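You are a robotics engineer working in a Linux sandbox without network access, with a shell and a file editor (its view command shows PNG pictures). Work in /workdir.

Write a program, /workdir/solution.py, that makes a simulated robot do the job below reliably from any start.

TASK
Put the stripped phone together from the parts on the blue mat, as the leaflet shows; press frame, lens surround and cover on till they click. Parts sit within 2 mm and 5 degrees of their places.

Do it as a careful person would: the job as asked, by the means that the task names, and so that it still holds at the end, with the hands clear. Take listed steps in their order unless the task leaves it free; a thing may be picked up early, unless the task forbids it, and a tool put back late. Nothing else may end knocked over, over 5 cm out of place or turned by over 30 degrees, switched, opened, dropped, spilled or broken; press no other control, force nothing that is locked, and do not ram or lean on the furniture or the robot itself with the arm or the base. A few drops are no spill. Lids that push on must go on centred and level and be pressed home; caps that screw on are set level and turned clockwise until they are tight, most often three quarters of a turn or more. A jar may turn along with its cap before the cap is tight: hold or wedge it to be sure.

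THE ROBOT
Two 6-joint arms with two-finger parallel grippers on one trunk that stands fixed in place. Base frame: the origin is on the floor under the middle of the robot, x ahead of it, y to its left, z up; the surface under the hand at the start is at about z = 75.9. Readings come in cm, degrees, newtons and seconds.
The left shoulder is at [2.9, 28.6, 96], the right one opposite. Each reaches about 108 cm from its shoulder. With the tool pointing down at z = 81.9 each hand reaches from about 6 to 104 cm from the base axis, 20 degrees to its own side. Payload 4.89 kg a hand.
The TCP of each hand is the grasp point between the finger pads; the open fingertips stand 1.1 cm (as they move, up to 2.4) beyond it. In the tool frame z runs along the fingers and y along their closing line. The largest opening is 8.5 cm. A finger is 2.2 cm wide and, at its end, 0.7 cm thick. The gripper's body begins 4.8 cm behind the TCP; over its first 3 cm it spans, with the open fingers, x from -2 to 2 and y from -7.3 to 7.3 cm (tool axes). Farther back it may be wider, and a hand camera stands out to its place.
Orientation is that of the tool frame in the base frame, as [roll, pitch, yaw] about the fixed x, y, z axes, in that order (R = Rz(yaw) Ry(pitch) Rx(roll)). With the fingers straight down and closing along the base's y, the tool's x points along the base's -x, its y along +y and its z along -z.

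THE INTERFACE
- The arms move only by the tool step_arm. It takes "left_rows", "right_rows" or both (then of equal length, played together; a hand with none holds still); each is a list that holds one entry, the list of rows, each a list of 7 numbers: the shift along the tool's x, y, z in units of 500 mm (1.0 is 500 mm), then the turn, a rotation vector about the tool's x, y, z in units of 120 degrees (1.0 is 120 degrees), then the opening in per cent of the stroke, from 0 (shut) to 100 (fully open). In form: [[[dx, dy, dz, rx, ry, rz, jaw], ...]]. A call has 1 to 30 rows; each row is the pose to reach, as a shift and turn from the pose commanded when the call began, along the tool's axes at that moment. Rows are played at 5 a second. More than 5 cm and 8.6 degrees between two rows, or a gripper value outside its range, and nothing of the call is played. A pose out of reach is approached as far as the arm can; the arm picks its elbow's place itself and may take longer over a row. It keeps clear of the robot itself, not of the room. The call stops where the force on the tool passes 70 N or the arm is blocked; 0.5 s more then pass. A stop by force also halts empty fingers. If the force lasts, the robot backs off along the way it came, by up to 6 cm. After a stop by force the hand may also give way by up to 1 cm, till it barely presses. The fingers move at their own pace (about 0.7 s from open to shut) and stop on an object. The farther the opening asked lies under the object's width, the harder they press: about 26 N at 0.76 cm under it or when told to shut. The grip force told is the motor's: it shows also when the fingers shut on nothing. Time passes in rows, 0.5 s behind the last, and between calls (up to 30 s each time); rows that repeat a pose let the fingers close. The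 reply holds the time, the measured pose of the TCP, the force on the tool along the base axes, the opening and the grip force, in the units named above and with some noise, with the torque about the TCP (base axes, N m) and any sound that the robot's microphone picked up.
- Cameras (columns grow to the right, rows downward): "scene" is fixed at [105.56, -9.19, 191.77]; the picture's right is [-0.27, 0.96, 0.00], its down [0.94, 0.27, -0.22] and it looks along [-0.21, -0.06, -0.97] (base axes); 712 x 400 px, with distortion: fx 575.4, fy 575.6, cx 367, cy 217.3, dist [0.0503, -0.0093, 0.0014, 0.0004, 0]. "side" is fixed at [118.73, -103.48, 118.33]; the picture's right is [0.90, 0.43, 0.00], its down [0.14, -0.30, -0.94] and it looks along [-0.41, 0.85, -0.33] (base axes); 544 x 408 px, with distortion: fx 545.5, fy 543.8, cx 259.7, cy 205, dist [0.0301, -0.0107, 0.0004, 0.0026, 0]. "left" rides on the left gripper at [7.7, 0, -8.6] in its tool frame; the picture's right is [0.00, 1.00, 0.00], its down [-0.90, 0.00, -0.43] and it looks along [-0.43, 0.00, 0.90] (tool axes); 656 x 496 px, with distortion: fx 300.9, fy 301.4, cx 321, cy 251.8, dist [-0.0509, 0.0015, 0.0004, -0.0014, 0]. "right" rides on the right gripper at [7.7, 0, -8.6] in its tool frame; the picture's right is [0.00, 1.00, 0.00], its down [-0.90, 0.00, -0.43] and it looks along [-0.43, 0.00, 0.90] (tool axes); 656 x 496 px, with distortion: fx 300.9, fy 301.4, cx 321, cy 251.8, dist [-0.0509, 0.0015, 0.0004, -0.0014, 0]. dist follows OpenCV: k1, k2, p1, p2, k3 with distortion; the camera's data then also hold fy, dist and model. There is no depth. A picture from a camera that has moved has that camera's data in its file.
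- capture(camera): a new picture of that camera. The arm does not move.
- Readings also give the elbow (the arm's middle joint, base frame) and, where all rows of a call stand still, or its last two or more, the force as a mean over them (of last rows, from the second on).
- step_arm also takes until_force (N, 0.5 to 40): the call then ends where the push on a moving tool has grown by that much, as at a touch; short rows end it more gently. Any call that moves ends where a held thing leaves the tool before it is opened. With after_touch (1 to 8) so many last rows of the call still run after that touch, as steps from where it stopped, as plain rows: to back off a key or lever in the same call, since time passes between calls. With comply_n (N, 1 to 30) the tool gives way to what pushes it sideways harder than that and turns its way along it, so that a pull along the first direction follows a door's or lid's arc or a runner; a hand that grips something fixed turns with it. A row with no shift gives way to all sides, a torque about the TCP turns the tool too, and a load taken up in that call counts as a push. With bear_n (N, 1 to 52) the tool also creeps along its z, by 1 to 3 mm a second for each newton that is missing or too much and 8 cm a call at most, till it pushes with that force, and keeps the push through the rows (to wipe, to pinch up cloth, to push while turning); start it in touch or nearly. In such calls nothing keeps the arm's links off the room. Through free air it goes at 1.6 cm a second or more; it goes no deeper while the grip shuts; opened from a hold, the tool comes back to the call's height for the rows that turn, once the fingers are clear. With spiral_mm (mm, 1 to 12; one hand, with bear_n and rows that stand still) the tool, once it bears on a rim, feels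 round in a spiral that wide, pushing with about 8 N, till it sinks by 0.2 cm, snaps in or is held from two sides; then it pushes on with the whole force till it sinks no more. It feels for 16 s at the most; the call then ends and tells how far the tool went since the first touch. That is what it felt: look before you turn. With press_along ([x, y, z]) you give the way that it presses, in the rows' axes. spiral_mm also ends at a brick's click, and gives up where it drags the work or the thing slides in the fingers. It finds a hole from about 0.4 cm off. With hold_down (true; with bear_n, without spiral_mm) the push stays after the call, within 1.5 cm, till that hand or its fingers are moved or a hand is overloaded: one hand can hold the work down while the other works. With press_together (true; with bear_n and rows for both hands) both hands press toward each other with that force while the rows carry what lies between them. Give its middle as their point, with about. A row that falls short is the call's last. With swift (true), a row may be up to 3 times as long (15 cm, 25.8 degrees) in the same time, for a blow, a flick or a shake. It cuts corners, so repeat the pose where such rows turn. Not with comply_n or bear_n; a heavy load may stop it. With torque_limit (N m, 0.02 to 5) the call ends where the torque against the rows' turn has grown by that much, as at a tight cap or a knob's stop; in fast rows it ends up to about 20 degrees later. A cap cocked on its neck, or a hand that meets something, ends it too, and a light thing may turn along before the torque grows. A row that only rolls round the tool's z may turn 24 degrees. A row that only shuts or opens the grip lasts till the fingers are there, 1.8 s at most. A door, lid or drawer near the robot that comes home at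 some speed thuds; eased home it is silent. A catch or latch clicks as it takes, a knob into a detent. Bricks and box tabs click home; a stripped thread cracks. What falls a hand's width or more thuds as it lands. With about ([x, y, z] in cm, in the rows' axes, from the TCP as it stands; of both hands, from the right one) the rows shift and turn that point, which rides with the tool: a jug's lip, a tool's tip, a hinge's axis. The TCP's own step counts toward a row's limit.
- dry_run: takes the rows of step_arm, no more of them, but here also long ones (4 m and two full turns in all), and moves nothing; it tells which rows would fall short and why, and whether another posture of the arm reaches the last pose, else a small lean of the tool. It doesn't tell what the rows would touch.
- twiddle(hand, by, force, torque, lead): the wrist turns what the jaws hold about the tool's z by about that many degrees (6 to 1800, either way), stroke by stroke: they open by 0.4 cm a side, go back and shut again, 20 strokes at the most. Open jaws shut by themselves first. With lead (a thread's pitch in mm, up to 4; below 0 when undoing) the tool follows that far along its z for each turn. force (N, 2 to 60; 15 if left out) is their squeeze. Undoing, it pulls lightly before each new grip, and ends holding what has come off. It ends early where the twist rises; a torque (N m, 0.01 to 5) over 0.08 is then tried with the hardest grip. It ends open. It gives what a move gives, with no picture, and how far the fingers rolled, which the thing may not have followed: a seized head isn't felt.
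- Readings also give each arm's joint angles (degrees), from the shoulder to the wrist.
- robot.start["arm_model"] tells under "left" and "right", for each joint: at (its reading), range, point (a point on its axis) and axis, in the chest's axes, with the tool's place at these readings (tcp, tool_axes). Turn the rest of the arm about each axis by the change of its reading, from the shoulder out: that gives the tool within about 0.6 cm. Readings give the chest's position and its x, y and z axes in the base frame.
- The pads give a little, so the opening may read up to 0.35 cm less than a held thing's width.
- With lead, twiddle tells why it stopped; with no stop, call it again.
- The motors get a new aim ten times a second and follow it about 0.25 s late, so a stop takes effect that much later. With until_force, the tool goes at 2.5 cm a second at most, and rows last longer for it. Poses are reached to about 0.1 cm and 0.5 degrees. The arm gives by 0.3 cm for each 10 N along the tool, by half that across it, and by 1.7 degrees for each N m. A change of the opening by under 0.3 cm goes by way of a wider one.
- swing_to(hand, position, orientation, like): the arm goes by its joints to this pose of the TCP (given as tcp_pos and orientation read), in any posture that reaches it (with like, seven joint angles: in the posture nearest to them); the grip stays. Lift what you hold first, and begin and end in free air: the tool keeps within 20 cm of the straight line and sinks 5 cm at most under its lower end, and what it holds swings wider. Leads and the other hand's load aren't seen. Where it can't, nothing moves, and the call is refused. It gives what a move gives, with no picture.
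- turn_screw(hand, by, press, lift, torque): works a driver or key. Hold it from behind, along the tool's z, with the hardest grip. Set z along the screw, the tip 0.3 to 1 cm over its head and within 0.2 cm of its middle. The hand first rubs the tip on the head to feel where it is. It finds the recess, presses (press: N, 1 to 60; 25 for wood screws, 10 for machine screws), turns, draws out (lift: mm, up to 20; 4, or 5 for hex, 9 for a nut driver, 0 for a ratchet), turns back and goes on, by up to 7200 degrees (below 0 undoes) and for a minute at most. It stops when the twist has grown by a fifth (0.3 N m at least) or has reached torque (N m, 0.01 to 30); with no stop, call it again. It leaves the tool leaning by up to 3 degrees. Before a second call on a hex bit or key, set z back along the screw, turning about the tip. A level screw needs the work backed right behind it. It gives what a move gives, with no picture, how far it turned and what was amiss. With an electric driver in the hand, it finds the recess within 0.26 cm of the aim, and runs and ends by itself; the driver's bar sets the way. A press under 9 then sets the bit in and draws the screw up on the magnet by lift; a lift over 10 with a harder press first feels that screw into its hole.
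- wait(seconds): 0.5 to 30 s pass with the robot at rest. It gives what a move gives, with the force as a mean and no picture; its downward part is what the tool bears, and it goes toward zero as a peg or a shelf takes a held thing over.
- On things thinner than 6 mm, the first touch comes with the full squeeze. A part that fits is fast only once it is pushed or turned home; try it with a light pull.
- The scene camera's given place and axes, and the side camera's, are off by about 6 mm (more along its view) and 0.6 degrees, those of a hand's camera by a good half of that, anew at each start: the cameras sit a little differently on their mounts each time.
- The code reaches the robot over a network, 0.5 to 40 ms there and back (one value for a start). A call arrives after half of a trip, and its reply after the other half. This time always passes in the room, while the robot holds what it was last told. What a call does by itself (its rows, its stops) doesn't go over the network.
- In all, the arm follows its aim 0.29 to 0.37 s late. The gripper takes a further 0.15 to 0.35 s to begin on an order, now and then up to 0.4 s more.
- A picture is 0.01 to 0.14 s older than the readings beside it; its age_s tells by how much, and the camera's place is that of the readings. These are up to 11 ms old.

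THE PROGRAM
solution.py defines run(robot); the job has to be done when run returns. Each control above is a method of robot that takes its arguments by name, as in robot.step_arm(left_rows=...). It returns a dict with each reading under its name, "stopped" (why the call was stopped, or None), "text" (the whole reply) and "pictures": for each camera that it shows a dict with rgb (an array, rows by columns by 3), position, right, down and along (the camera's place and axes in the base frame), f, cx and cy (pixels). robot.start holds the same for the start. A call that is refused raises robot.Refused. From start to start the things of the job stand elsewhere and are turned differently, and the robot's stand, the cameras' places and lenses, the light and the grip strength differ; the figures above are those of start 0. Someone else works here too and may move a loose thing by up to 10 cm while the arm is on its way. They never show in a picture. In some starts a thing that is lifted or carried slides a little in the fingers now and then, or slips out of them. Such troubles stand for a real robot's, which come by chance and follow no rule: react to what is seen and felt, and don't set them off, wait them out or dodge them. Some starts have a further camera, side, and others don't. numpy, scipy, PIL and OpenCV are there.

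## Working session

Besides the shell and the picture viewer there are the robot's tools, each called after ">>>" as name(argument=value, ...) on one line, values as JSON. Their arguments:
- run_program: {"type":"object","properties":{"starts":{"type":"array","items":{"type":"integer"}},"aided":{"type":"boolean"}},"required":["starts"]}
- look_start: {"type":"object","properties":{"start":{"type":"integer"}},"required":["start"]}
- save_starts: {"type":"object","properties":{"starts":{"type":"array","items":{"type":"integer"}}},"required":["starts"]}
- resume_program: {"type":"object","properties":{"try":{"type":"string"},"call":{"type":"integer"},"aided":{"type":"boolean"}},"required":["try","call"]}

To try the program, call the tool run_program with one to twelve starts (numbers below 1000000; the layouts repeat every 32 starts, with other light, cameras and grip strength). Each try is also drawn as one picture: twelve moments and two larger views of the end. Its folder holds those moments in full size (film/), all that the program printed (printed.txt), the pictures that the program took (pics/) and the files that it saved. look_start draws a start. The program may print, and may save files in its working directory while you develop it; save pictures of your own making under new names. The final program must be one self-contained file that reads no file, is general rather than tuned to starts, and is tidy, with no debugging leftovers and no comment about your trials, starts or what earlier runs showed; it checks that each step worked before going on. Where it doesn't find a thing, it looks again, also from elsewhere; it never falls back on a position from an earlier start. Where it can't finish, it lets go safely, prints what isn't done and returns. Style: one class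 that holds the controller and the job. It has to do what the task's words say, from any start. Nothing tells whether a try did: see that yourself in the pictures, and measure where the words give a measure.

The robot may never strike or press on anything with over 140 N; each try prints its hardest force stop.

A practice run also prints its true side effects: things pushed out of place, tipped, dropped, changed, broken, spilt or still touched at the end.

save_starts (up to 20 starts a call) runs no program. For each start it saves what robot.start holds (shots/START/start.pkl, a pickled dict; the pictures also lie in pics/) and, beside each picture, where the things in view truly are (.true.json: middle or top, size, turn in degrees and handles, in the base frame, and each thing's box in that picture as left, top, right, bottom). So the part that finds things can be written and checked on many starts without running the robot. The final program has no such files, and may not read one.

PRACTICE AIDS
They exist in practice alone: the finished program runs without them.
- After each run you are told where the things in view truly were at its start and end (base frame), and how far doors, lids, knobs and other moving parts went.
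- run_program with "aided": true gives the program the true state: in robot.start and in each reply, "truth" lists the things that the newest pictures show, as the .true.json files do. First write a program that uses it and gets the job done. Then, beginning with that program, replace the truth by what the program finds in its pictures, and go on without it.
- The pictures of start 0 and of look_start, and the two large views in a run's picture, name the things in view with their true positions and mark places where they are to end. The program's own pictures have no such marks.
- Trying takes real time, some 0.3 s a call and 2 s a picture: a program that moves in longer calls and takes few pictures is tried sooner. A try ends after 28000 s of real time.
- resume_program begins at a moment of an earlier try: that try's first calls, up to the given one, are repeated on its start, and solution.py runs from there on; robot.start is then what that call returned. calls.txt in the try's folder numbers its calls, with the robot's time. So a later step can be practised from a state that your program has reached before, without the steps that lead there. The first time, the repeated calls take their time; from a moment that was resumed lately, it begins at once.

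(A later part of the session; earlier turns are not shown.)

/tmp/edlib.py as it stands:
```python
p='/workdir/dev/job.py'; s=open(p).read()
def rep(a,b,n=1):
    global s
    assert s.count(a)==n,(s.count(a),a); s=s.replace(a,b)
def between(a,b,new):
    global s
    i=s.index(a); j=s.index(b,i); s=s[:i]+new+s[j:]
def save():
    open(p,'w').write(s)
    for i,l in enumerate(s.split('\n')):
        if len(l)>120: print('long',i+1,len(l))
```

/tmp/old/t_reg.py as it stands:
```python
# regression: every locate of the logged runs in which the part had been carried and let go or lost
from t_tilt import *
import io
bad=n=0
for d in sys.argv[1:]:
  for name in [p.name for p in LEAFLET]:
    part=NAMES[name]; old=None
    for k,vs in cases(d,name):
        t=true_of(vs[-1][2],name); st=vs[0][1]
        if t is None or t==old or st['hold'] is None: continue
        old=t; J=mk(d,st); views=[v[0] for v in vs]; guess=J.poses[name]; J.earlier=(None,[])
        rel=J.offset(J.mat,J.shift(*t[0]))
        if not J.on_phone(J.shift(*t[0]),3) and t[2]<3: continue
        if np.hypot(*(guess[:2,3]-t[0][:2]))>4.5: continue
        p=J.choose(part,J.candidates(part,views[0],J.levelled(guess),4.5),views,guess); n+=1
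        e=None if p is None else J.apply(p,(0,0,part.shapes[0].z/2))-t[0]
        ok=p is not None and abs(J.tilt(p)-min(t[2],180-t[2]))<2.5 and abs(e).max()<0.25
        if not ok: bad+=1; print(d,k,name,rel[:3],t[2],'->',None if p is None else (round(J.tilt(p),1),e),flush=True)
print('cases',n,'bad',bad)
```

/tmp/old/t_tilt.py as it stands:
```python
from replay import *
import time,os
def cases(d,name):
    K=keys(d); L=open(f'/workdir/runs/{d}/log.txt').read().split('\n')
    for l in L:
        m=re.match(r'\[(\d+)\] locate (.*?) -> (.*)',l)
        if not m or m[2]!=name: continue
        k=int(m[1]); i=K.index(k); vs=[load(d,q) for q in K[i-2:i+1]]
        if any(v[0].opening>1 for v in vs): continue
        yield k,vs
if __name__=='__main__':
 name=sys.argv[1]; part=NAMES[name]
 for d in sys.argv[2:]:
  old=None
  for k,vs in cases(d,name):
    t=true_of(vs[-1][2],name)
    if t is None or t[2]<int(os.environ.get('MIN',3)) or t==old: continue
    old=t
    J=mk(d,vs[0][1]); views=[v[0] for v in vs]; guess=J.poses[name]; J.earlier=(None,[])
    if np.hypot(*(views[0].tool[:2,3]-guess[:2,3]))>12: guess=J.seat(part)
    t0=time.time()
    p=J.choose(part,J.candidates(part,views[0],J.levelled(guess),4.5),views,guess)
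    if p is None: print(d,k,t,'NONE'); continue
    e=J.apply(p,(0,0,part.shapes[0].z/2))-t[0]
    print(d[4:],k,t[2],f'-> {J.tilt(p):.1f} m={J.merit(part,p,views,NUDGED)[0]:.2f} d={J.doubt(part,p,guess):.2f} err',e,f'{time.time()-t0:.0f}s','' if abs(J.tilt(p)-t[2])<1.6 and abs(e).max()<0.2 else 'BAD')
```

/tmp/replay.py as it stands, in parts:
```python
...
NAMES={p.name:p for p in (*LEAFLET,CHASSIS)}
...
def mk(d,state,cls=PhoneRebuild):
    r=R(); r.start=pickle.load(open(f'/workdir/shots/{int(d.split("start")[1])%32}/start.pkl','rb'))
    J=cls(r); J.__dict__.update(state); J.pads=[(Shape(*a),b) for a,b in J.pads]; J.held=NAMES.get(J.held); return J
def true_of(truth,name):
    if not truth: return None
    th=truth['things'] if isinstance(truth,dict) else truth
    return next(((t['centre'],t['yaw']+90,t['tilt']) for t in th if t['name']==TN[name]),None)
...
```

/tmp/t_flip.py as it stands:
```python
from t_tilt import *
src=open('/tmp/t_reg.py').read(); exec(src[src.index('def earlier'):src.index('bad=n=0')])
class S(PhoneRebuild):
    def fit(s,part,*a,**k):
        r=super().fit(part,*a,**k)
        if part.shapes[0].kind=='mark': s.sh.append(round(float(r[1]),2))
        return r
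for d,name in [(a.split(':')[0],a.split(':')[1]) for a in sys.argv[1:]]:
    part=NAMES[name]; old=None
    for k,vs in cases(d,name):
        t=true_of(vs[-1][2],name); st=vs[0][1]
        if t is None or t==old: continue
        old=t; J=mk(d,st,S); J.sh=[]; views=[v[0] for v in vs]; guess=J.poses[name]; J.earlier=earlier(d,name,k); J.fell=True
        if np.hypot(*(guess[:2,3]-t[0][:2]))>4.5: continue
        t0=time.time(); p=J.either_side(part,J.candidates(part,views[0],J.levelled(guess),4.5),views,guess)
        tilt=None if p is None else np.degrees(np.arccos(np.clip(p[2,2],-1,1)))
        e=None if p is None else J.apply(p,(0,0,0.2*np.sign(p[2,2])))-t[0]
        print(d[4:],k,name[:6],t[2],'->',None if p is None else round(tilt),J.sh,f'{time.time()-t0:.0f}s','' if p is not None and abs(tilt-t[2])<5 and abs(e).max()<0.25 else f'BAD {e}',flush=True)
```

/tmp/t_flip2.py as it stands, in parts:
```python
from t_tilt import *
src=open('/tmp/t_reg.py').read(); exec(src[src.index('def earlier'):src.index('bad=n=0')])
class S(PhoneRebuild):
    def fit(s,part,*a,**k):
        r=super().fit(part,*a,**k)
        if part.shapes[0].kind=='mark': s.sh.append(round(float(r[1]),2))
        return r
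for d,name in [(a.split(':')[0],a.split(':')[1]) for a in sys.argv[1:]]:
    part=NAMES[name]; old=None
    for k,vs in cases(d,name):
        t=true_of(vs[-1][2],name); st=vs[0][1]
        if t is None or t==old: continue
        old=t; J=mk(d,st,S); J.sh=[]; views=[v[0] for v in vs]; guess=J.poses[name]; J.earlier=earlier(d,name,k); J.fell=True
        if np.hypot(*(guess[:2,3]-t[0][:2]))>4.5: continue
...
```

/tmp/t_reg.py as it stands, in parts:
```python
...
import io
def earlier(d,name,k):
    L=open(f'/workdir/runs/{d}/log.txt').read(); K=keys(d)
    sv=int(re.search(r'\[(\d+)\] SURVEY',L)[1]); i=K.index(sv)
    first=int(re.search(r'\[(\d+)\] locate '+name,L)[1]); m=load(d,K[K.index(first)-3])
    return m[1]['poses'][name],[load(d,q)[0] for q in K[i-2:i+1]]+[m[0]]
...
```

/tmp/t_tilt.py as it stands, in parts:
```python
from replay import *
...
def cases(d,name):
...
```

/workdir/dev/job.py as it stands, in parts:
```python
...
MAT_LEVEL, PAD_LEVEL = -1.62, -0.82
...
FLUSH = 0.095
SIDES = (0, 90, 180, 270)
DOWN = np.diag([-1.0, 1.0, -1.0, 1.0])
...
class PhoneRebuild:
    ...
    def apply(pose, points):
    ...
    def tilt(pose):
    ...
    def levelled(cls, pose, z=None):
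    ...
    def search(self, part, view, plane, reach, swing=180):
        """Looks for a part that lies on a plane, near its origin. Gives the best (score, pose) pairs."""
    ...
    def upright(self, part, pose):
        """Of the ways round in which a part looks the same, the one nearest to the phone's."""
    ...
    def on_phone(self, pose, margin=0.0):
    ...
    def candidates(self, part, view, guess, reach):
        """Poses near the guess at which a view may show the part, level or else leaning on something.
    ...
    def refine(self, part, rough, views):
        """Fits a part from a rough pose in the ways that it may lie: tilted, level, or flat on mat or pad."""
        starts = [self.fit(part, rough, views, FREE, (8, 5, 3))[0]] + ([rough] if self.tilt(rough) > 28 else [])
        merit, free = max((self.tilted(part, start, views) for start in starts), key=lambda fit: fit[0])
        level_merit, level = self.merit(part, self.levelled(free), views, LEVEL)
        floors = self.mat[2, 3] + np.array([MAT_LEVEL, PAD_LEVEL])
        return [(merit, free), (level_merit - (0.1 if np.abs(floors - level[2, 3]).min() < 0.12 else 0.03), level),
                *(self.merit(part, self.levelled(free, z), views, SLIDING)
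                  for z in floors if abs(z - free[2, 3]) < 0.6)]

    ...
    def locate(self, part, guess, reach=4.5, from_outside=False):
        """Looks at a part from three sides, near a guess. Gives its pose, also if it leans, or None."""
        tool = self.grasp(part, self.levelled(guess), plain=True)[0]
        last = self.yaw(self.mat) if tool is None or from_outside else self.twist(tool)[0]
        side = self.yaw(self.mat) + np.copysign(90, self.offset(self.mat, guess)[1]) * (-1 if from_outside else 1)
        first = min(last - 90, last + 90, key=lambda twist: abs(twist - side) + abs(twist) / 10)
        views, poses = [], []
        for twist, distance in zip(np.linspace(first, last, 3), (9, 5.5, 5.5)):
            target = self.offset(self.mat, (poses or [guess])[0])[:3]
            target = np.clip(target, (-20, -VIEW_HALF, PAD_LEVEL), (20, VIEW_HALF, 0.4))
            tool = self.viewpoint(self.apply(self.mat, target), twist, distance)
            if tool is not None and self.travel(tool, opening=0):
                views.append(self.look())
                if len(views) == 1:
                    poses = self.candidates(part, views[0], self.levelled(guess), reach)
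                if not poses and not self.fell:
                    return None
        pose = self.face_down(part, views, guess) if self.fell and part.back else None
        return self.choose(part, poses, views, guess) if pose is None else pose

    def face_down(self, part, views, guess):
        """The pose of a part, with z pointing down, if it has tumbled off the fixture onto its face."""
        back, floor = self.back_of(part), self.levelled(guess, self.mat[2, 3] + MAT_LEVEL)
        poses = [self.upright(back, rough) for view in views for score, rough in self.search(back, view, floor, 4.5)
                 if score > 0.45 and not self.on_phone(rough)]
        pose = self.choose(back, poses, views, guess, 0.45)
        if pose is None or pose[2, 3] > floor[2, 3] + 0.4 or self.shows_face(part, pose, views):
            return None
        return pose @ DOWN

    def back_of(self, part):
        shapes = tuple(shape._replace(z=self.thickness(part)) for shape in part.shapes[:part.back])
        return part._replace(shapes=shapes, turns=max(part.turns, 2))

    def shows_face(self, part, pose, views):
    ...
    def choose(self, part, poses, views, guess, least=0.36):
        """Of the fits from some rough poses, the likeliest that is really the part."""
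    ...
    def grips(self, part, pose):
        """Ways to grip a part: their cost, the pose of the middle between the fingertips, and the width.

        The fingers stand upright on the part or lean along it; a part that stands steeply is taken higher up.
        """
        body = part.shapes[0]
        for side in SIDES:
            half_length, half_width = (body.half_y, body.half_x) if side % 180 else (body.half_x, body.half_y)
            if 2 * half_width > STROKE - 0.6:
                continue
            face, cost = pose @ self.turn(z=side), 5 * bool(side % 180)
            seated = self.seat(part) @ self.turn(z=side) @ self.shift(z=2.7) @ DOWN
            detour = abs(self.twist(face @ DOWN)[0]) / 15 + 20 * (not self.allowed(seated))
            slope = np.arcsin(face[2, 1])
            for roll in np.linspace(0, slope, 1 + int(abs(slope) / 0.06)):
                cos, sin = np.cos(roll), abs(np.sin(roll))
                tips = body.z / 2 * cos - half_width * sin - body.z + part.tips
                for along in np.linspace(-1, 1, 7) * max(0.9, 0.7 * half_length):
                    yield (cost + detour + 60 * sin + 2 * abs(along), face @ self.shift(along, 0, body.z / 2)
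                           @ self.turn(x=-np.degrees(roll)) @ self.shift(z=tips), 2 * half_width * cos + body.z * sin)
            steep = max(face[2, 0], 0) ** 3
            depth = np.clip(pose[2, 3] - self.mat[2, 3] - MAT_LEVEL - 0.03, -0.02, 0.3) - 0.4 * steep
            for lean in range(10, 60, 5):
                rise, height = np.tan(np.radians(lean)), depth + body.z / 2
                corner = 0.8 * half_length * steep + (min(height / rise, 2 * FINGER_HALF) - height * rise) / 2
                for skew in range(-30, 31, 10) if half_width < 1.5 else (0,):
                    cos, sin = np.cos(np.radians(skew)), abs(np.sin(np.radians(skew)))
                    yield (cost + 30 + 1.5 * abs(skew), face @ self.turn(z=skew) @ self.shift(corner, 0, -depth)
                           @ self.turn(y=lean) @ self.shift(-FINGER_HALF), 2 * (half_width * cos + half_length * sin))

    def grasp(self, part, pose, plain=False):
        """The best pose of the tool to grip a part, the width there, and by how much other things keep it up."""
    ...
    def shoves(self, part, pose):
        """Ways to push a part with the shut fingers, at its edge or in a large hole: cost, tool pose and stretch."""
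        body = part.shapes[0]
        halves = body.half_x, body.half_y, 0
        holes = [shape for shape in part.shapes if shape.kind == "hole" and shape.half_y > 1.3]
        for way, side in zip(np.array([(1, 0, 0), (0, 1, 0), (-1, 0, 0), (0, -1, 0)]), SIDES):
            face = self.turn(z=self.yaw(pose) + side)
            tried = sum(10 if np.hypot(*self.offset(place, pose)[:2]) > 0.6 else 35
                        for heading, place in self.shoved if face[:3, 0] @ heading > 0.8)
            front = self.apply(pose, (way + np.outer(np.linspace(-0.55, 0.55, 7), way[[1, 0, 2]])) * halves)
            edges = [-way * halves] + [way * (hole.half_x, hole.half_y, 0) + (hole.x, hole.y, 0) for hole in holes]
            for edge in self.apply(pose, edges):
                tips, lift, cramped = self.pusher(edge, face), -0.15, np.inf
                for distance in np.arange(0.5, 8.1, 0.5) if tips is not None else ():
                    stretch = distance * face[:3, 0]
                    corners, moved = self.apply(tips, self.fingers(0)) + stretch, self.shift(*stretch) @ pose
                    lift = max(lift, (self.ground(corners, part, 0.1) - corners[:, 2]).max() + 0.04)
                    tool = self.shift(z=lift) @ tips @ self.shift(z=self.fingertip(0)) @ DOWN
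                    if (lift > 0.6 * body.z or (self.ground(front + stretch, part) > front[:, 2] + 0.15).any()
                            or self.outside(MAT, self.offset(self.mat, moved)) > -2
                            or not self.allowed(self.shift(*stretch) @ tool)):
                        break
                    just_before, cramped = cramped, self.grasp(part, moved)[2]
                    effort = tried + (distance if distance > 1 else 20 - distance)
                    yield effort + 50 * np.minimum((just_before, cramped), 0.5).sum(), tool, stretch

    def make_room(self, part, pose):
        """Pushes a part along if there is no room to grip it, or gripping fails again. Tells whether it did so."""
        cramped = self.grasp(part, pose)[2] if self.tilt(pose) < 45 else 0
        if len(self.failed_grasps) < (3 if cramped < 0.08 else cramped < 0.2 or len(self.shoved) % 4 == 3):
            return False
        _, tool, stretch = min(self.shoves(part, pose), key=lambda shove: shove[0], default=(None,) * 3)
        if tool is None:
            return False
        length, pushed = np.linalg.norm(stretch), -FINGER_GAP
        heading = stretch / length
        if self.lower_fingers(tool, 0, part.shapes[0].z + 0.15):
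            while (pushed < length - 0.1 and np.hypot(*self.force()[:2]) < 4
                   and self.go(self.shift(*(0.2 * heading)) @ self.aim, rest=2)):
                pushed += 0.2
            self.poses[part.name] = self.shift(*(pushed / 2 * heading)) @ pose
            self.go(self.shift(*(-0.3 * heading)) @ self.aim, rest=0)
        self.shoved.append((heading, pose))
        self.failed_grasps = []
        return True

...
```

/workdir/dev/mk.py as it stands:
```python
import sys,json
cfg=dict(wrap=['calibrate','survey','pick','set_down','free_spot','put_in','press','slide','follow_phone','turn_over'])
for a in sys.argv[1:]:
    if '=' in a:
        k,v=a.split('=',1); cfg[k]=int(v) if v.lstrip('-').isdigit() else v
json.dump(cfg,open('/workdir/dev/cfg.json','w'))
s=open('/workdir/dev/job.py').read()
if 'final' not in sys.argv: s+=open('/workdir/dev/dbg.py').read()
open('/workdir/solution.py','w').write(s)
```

```bash
cd /workdir; cat > /tmp/ed14.py <<'E'
from edlib import *
rep('self.grasp(part, pose)[2] if self.tilt(pose) < 45 else 0','self.grasp(part, pose)[2] - (0.2 if self.tilt(pose) > STEEP else 0)')
rep('slope = np.arcsin(face[2, 1])','slope = np.arcsin(np.clip(face[2, 1], -0.55, 0.55))')
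rep('(distance if distance > 1 else 20 - distance)','(distance if distance > shortest else 20 - distance)')
rep('''        holes = [shape for shape in part.shapes if shape.kind == "hole" and shape.half_y > 1.3]
''','''        holes = [shape for shape in part.shapes if shape.kind == "hole" and shape.half_y > 1.3]
        shortest = 2 if self.tilt(pose) > STEEP else 1
''')
rep('''SIDES = (0, 90''','''# From this tilt on, a short push may leave a part standing on its edge.
STEEP = 45
SIDES = (0, 90''')
rep('''                 if score > 0.45 and not self.on_phone(rough)]
        pose = self.choose(back, poses, views, guess, 0.45)
        if pose is None or pose[2, 3] > floor[2, 3] + 0.4 or self.shows_face(part, pose, views):
            return None
        return pose @ DOWN
''','''                 if score > 0.45 and not self.on_phone(rough, part.shapes[0].half_y * 0.7)]
        pose = self.choose(back, poses, views, guess, 0.45)
        if pose is None or abs(pose[2, 3] - floor[2, 3]) > 0.3 or self.shows_face(part, pose, views):
            return None
        return pose @ DOWN
''')
save()
E
cd /tmp; python3 ed14.py; (timeout 560 python3 t_flip2.py "034_start4:large camera" "034_start22:loudspeaker" "034_start3:loudspeaker" "034_start9:lens surround" "034_start11:lens surround" "033_start25:lens surround" "033_start22:loudspeaker" "033_start10:socket board" "032_start4:large camera" > a.txt 2>&1 & timeout 560 python3 t_flip2.py "034_start38:socket board" "034_start10:socket board" "033_start11:lens surround" "033_start3:loudspeaker" "033_start38:socket board" "033_start9:lens surround" "033_start4:large camera" > b.txt 2>&1; wait); cat a.txt b.txt | awk '$4!=0 && $5!=0 || /BAD/' | cut -c1-100; cd /workdir; grep -E "TRUTH socket|TURN_OVER|DROP" runs/034_start38/log.txt |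 cut -c1-100
```

```text
start4 177 large  180 -> 1.06 [0.35, 0.35, 0.35, 0.35] 1s  [ 0.07 -0.06 -0.03]
start4 219 large  180 -> 0.87 [0.32, 0.32, 0.32, 0.32] 1s  [ 0.06 -0.05 -0.03]
start22 84 loudsp 62 -> None [] 0s  None
start22 131 loudsp 49 -> None [] 0s  None
start22 151 loudsp 180 -> 1.01 [0.0, 0.27, 0.1, 0.29] 1s  [-0.05  0.02  0.01]
start22 191 loudsp 180 -> 0.96 [0.0, 0.24, 0.0, 0.2] 1s  [0.01 0.04 0.01]
start3 55 loudsp 180 -> 0.96 [0.0, 0.28, 0.0, 0.26] 1s  [ 0.02 -0.04  0.01]
start3 93 loudsp 71 -> None [] 0s  None
start3 136 loudsp 55 -> None [] 0s  None
start9 88 lens s 180 -> 0.59 [0.0, 0.11, 0.0, 0.13] 1s  [ 0.01 -0.02  0.02]
start9 127 lens s 58 -> None [] 0s  None
start9 171 lens s 52 -> None [] 0s  None
start11 93 lens s 53 -> None [] 0s  None
start11 140 lens s 51 -> None [] 0s  None
start11 185 lens s 45 -> None [] 0s  None
start25 119 lens s 34 -> None [] 0s  None
start25 162 lens s 180 -> 0.59 [0.08, 0.11, 0.0, 0.12] 1s  [ 0.04 -0.03  0.02]
start25 206 lens s 180 -> 0.58 [0.09, 0.11, 0.0, 0.14] 1s  [ 0.01 -0.03  0.02]
start25 226 lens s 126 -> None [] 0s  None
start22 91 loudsp 56 -> None [] 0s  None
start22 137 loudsp 180 -> 0.9 [0.0, 0.26, 0.13, 0.28] 1s  [-0.04  0.01  0.  ]
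start22 196 loudsp 69 -> None [] 0s  None
start22 225 loudsp 90 -> None [] 0s  None
start10 83 socket 58 -> None [] 0s  None
start10 126 socket 63 -> None [] 0s  None
start10 172 socket 42 -> None [] 0s  None
start10 191 socket 49 -> None [] 0s  None
start4 121 large  180 -> 0.76 [0.0, 0.0, 0.0, 0.0] 1s  [ 0.07 -0.04 -0.03]
start4 390 large  180 -> 0.81 [0.13, 0.13, 0.13, 0.13] 1s  [ 0.07 -0.06 -0.03]
start38 54 socket 61 -> None [] 0s  None
start38 98 socket 178 -> 1.16 [0.2, 0.08, 0.23, 0.05] 1s  [-0.02 -0.    0.01]
start38 117 socket 135 -> None [] 0s  None
start38 181 socket 130 -> None [] 0s  None
start38 207 socket 178 -> 1.13 [0.21, 0.06, 0.24, 0.05] 2s  [0.   0.04 0.01]
start38 247 socket 43 -> None [] 0s  None
start10 83 socket 53 -> None [] 0s  None
start10 128 socket 178 -> 1.04 [0.19, 0.1, 0.27, 0.07] 1s  [ 0.03  0.04 -0.01]
start11 96 lens s 46 -> None [] 0s  None
start11 142 lens s 66 -> None [] 0s  None
start11 172 lens s 180 -> 0.5 [0.0, 0.12, 0.0, 0.14] 1s  [-0.07 -0.07 -0.01]
start11 216 lens s 61 -> None [] 0s  None
start11 245 lens s 90 -> None [] 0s  None
start3 57 loudsp 180 -> 1.02 [0.0, 0.27, 0.0, 0.19] 1s  [ 0.09 -0.09  0.01]
start3 97 loudsp 28 -> None [] 0s  None
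start3 117 loudsp 180 -> 0.81 [0.0, 0.26, 0.0, 0.27] 1s  [ 0.07 -0.09  0.01]
start3 160 loudsp 49 -> None [] 0s  None
start38 54 socket 38 -> None [] 0s  None
start38 75 socket 37 -> None [] 0s  None
start38 117 socket 50 -> None [] 0s  None
start9 89 lens s 180 -> 0.6 [0.0, 0.1, 0.0, 0.11] 1s  [0.1  0.01 0.01]
start9 150 lens s 62 -> None [] 0s  None
start9 180 lens s 90 -> None [] 0s  None
start4 167 large  180 -> 0.83 [0.15, 0.15, 0.15, 0.15] 1s  [ 0.08 -0.04 -0.04]
start4 186 large  175 -> None [] 0s BAD None
[43]     TRUTH socket board ([80.3, -1.8, 78.6], -90.0, 2, [78.3, 78.9])
[44] DROP socket board -4.8 -4.8 0 0.75
[48]    TRUTH socket board ([72.9, 14.0, 77.8], -87.0, 61, [76.5, 79.1])
[64]     TRUTH socket board ([72.9, 14.0, 78.9], -87.0, 61, [77.5, 80.2])
[73]    TRUTH socket board ([67.9, 9.1, 76.7], -88.0, 0, [76.5, 76.9])
[87]     TRUTH socket board ([67.9, 9.0, 77.7], -88.0, 0, [77.5, 77.9])
[88] DROP socket board -4.9 -4.5 0 0.75
[92]    TRUTH socket board ([72.8, 12.3, 76.7], 83.0, 178, [76.5, 76.9])
[106]      TRUTH socket board ([72.8, 12.3, 77.7], 83.0, 180, [77.4, 77.9])
[109] TURN_OVER socket board -> None
[111]    TRUTH socket board ([77.6, 14.0, 77.7], 104.0, 135, [76.4, 79.0])
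[127] TURN_OVER socket board -> None
[170]      TRUTH socket board ([77.7, 13.8, 78.4], 101.0, 136, [77.1, 79.6])
[173] TURN_OVER socket board -> None
[175]    TRUTH socket board ([77.3, 14.1, 77.8], 107.0, 130, [76.4, 79.2])
[190]      TRUTH socket board ([77.4, 13.9, 78.2], 89.0, 129, [77.0, 79.4])
[190] TURN_OVER socket board -> None
[201]    TRUTH socket board ([75.8, 11.5, 76.7], 87.0, 178, [76.5, 76.9])
[216]      TRUTH socket board ([75.9, 11.5, 77.8], 88.0, 179, [77.5, 78.0])
[219] TURN_OVER socket board -> None
[221]    TRUTH socket board ([77.6, 12.0, 76.7], -96.0, 0, [76.5, 76.9])
[236]     TRUTH socket board ([77.7, 12.1, 77.7], -96.0, 1, [77.5, 78.0])
[237] DROP socket board -4.5 -5.3 0 0.75
[241]    TRUTH socket board ([73.2, 13.6, 77.6], -87.0, 43, [76.5, 78.7])
[251] TURN_OVER socket board -> None
[266]      TRUTH socket board ([73.2, 13.6, 78.6], -85.0, 42, [77.4, 79.7])
[266] TURN_OVER socket board -> None
[276]    TRUTH socket board ([67.8, 9.0, 76.7], -86.0, 0, [76.5, 76.9])
[292]     TRUTH socket board ([67.9, 9.1, 77.7], -85.0, 0, [77.5, 78.0])
[294]     TRUTH socket board ([71.2, 18.6, 79.7], -90.0, 0, [79.5, 79.9])
```

```bash
cd /tmp; cat > t_back.py <<'E'
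from t_tilt import *
src=open('/tmp/t_reg.py').read(); exec(src[src.index('def earlier'):src.index('bad=n=0')])
for d,name,kk in [('033_start25','lens surround',226),('034_start38','socket board',117),('034_start38','socket board',181),('034_start22','loudspeaker',131),('034_start3','loudspeaker',136),('034_start38','socket board',247),('033_start9','lens surround',180),('033_start22','loudspeaker',225)]:
    part=NAMES[name]
    for k,vs in cases(d,name):
        if k!=kk: continue
        t=true_of(vs[-1][2],name); J=mk(d,vs[0][1]); views=[v[0] for v in vs]; guess=J.poses[name]; J.earlier=earlier(d,name,k); J.fell=True
        poses=J.candidates(part,views[0],J.levelled(guess),4.5); back=J.back_of(part)
        for tag,p in (('face',J.choose(part,poses,views,guess)),('back',J.choose(back,[J.upright(back,q) for q in poses if J.tilt(q)>28],views,guess,0.5))):
            print(d,k,name,t[2],tag,len(poses),None if p is None else (round(J.tilt(p)),J.apply(p,(0,0,0.2))-t[0],J.shows_face(part,p,views)))
E
python3 t_back.py
```

```text
033_start25 226 lens surround 126 face 3 None
033_start25 226 lens surround 126 back 3 (56, array([ 0.1 ,  0.12, -0.13]), False)
034_start38 117 socket board 135 face 11 None
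034_start38 117 socket board 135 back 11 (42, array([-0.04, -0.03,  0.04]), False)
034_start38 181 socket board 130 face 9 None
034_start38 181 socket board 130 back 9 (50, array([ 0.01, -0.02,  0.08]), False)
034_start22 131 loudspeaker 49 face 8 (49, array([-0.03,  0.03, -0.09]), True)
034_start22 131 loudspeaker 49 back 8 (51, array([-0.03,  0.04, -0.13]), True)
034_start3 136 loudspeaker 55 face 6 (54, array([ 0.09, -0.03,  0.02]), True)
034_start3 136 loudspeaker 55 back 6 (57, array([ 0.09, -0.04, -0.02]), True)
034_start38 247 socket board 43 face 9 (43, array([-0.03, -0.04,  0.01]), True)
034_start38 247 socket board 43 back 9 (44, array([-0.03,  0.06, -0.16]), True)
033_start9 180 lens surround 90 face 0 None
033_start9 180 lens surround 90 back 0 None
033_start22 225 loudspeaker 90 face 7 None
033_start22 225 loudspeaker 90 back 7 None
```

```bash
cd /workdir; cat > /tmp/ed15.py <<'E'
from edlib import *
between('        pose = self.face_down(part, views, guess)','    def back_of(','''        if self.fell and part.back:
            return self.either_side(part, poses, views, guess)
        return self.choose(part, poses, views, guess)

    def either_side(self, part, poses, views, guess):
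        """The pose of a part that may have tumbled off the fixture, with z pointing down if it shows its back."""
        back, floor = self.back_of(part), self.levelled(guess, self.mat[2, 3] + MAT_LEVEL)
        flat = [self.upright(back, rough) for view in views for score, rough in self.search(back, view, floor, 4.5)
                if score > 0.45 and not self.on_phone(rough, 0.7 * part.shapes[0].half_y)]
        pose = self.choose(back, flat, views, guess, 0.45)
        if pose is not None and abs(pose[2, 3] - floor[2, 3]) < 0.3 and not self.shows_face(part, pose, views):
            return pose @ DOWN
        pose = self.choose(part, poses, views, guess)
        if pose is not None:
            return pose
        standing = [self.upright(back, rough) for rough in poses if self.tilt(rough) > STANDING]
        pose = self.choose(back, standing, views, guess, 0.5)
        if pose is not None and self.tilt(pose) > STANDING and not self.shows_face(part, pose, views):
            return pose @ DOWN
        return None

''')
rep('if self.tilt(rough) > 28 else []','if self.tilt(rough) > STANDING else []')
rep('''# From this tilt on, a short push may leave a part standing on its edge.
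STEEP = 45
''','''# The tilts from which a part stands against the fixture, and from which a short push may leave it on its edge.
STANDING, STEEP = 28, 45
''')
save()
E
cd /tmp; python3 ed15.py; (timeout 560 python3 t_flip.py "034_start4:large camera" "034_start22:loudspeaker" "034_start3:loudspeaker" "034_start9:lens surround" "034_start11:lens surround" "033_start25:lens surround" "033_start22:loudspeaker" "033_start10:socket board" > a.txt 2>&1 & timeout 560 python3 t_flip.py "034_start38:socket board" "034_start10:socket board" "033_start11:lens surround" "033_start3:loudspeaker" "033_start38:socket board" "033_start9:lens surround" "033_start4:large camera" > b.txt 2>&1; wait); cat a.txt b.txt | wc -l; cat a.txt b.txt | grep -E "BAD|Error" | cut -c1-120; cd /workdir; diff dev/job_v7.py dev/job.py | grep -c '^[<>]'; cp dev/job.py dev/job_v12.py
```

```text
111
start22 225 loudsp 90 -> None [] 5s BAD None
start11 245 lens s 90 -> None [] 4s BAD None
start9 180 lens s 90 -> None [] 3s BAD None
start4 186 large  175 -> None [] 4s BAD None
171
```

```bash
cd /workdir; python3 dev/mk.py final; cmp solution.py dev/job_v12.py && python3 -c "import solution; print('ok')"; awk 'length>120' solution.py | wc -l; grep -n -E "open\(|truth|pickle|json" solution.py
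```

```text
ok
0
```

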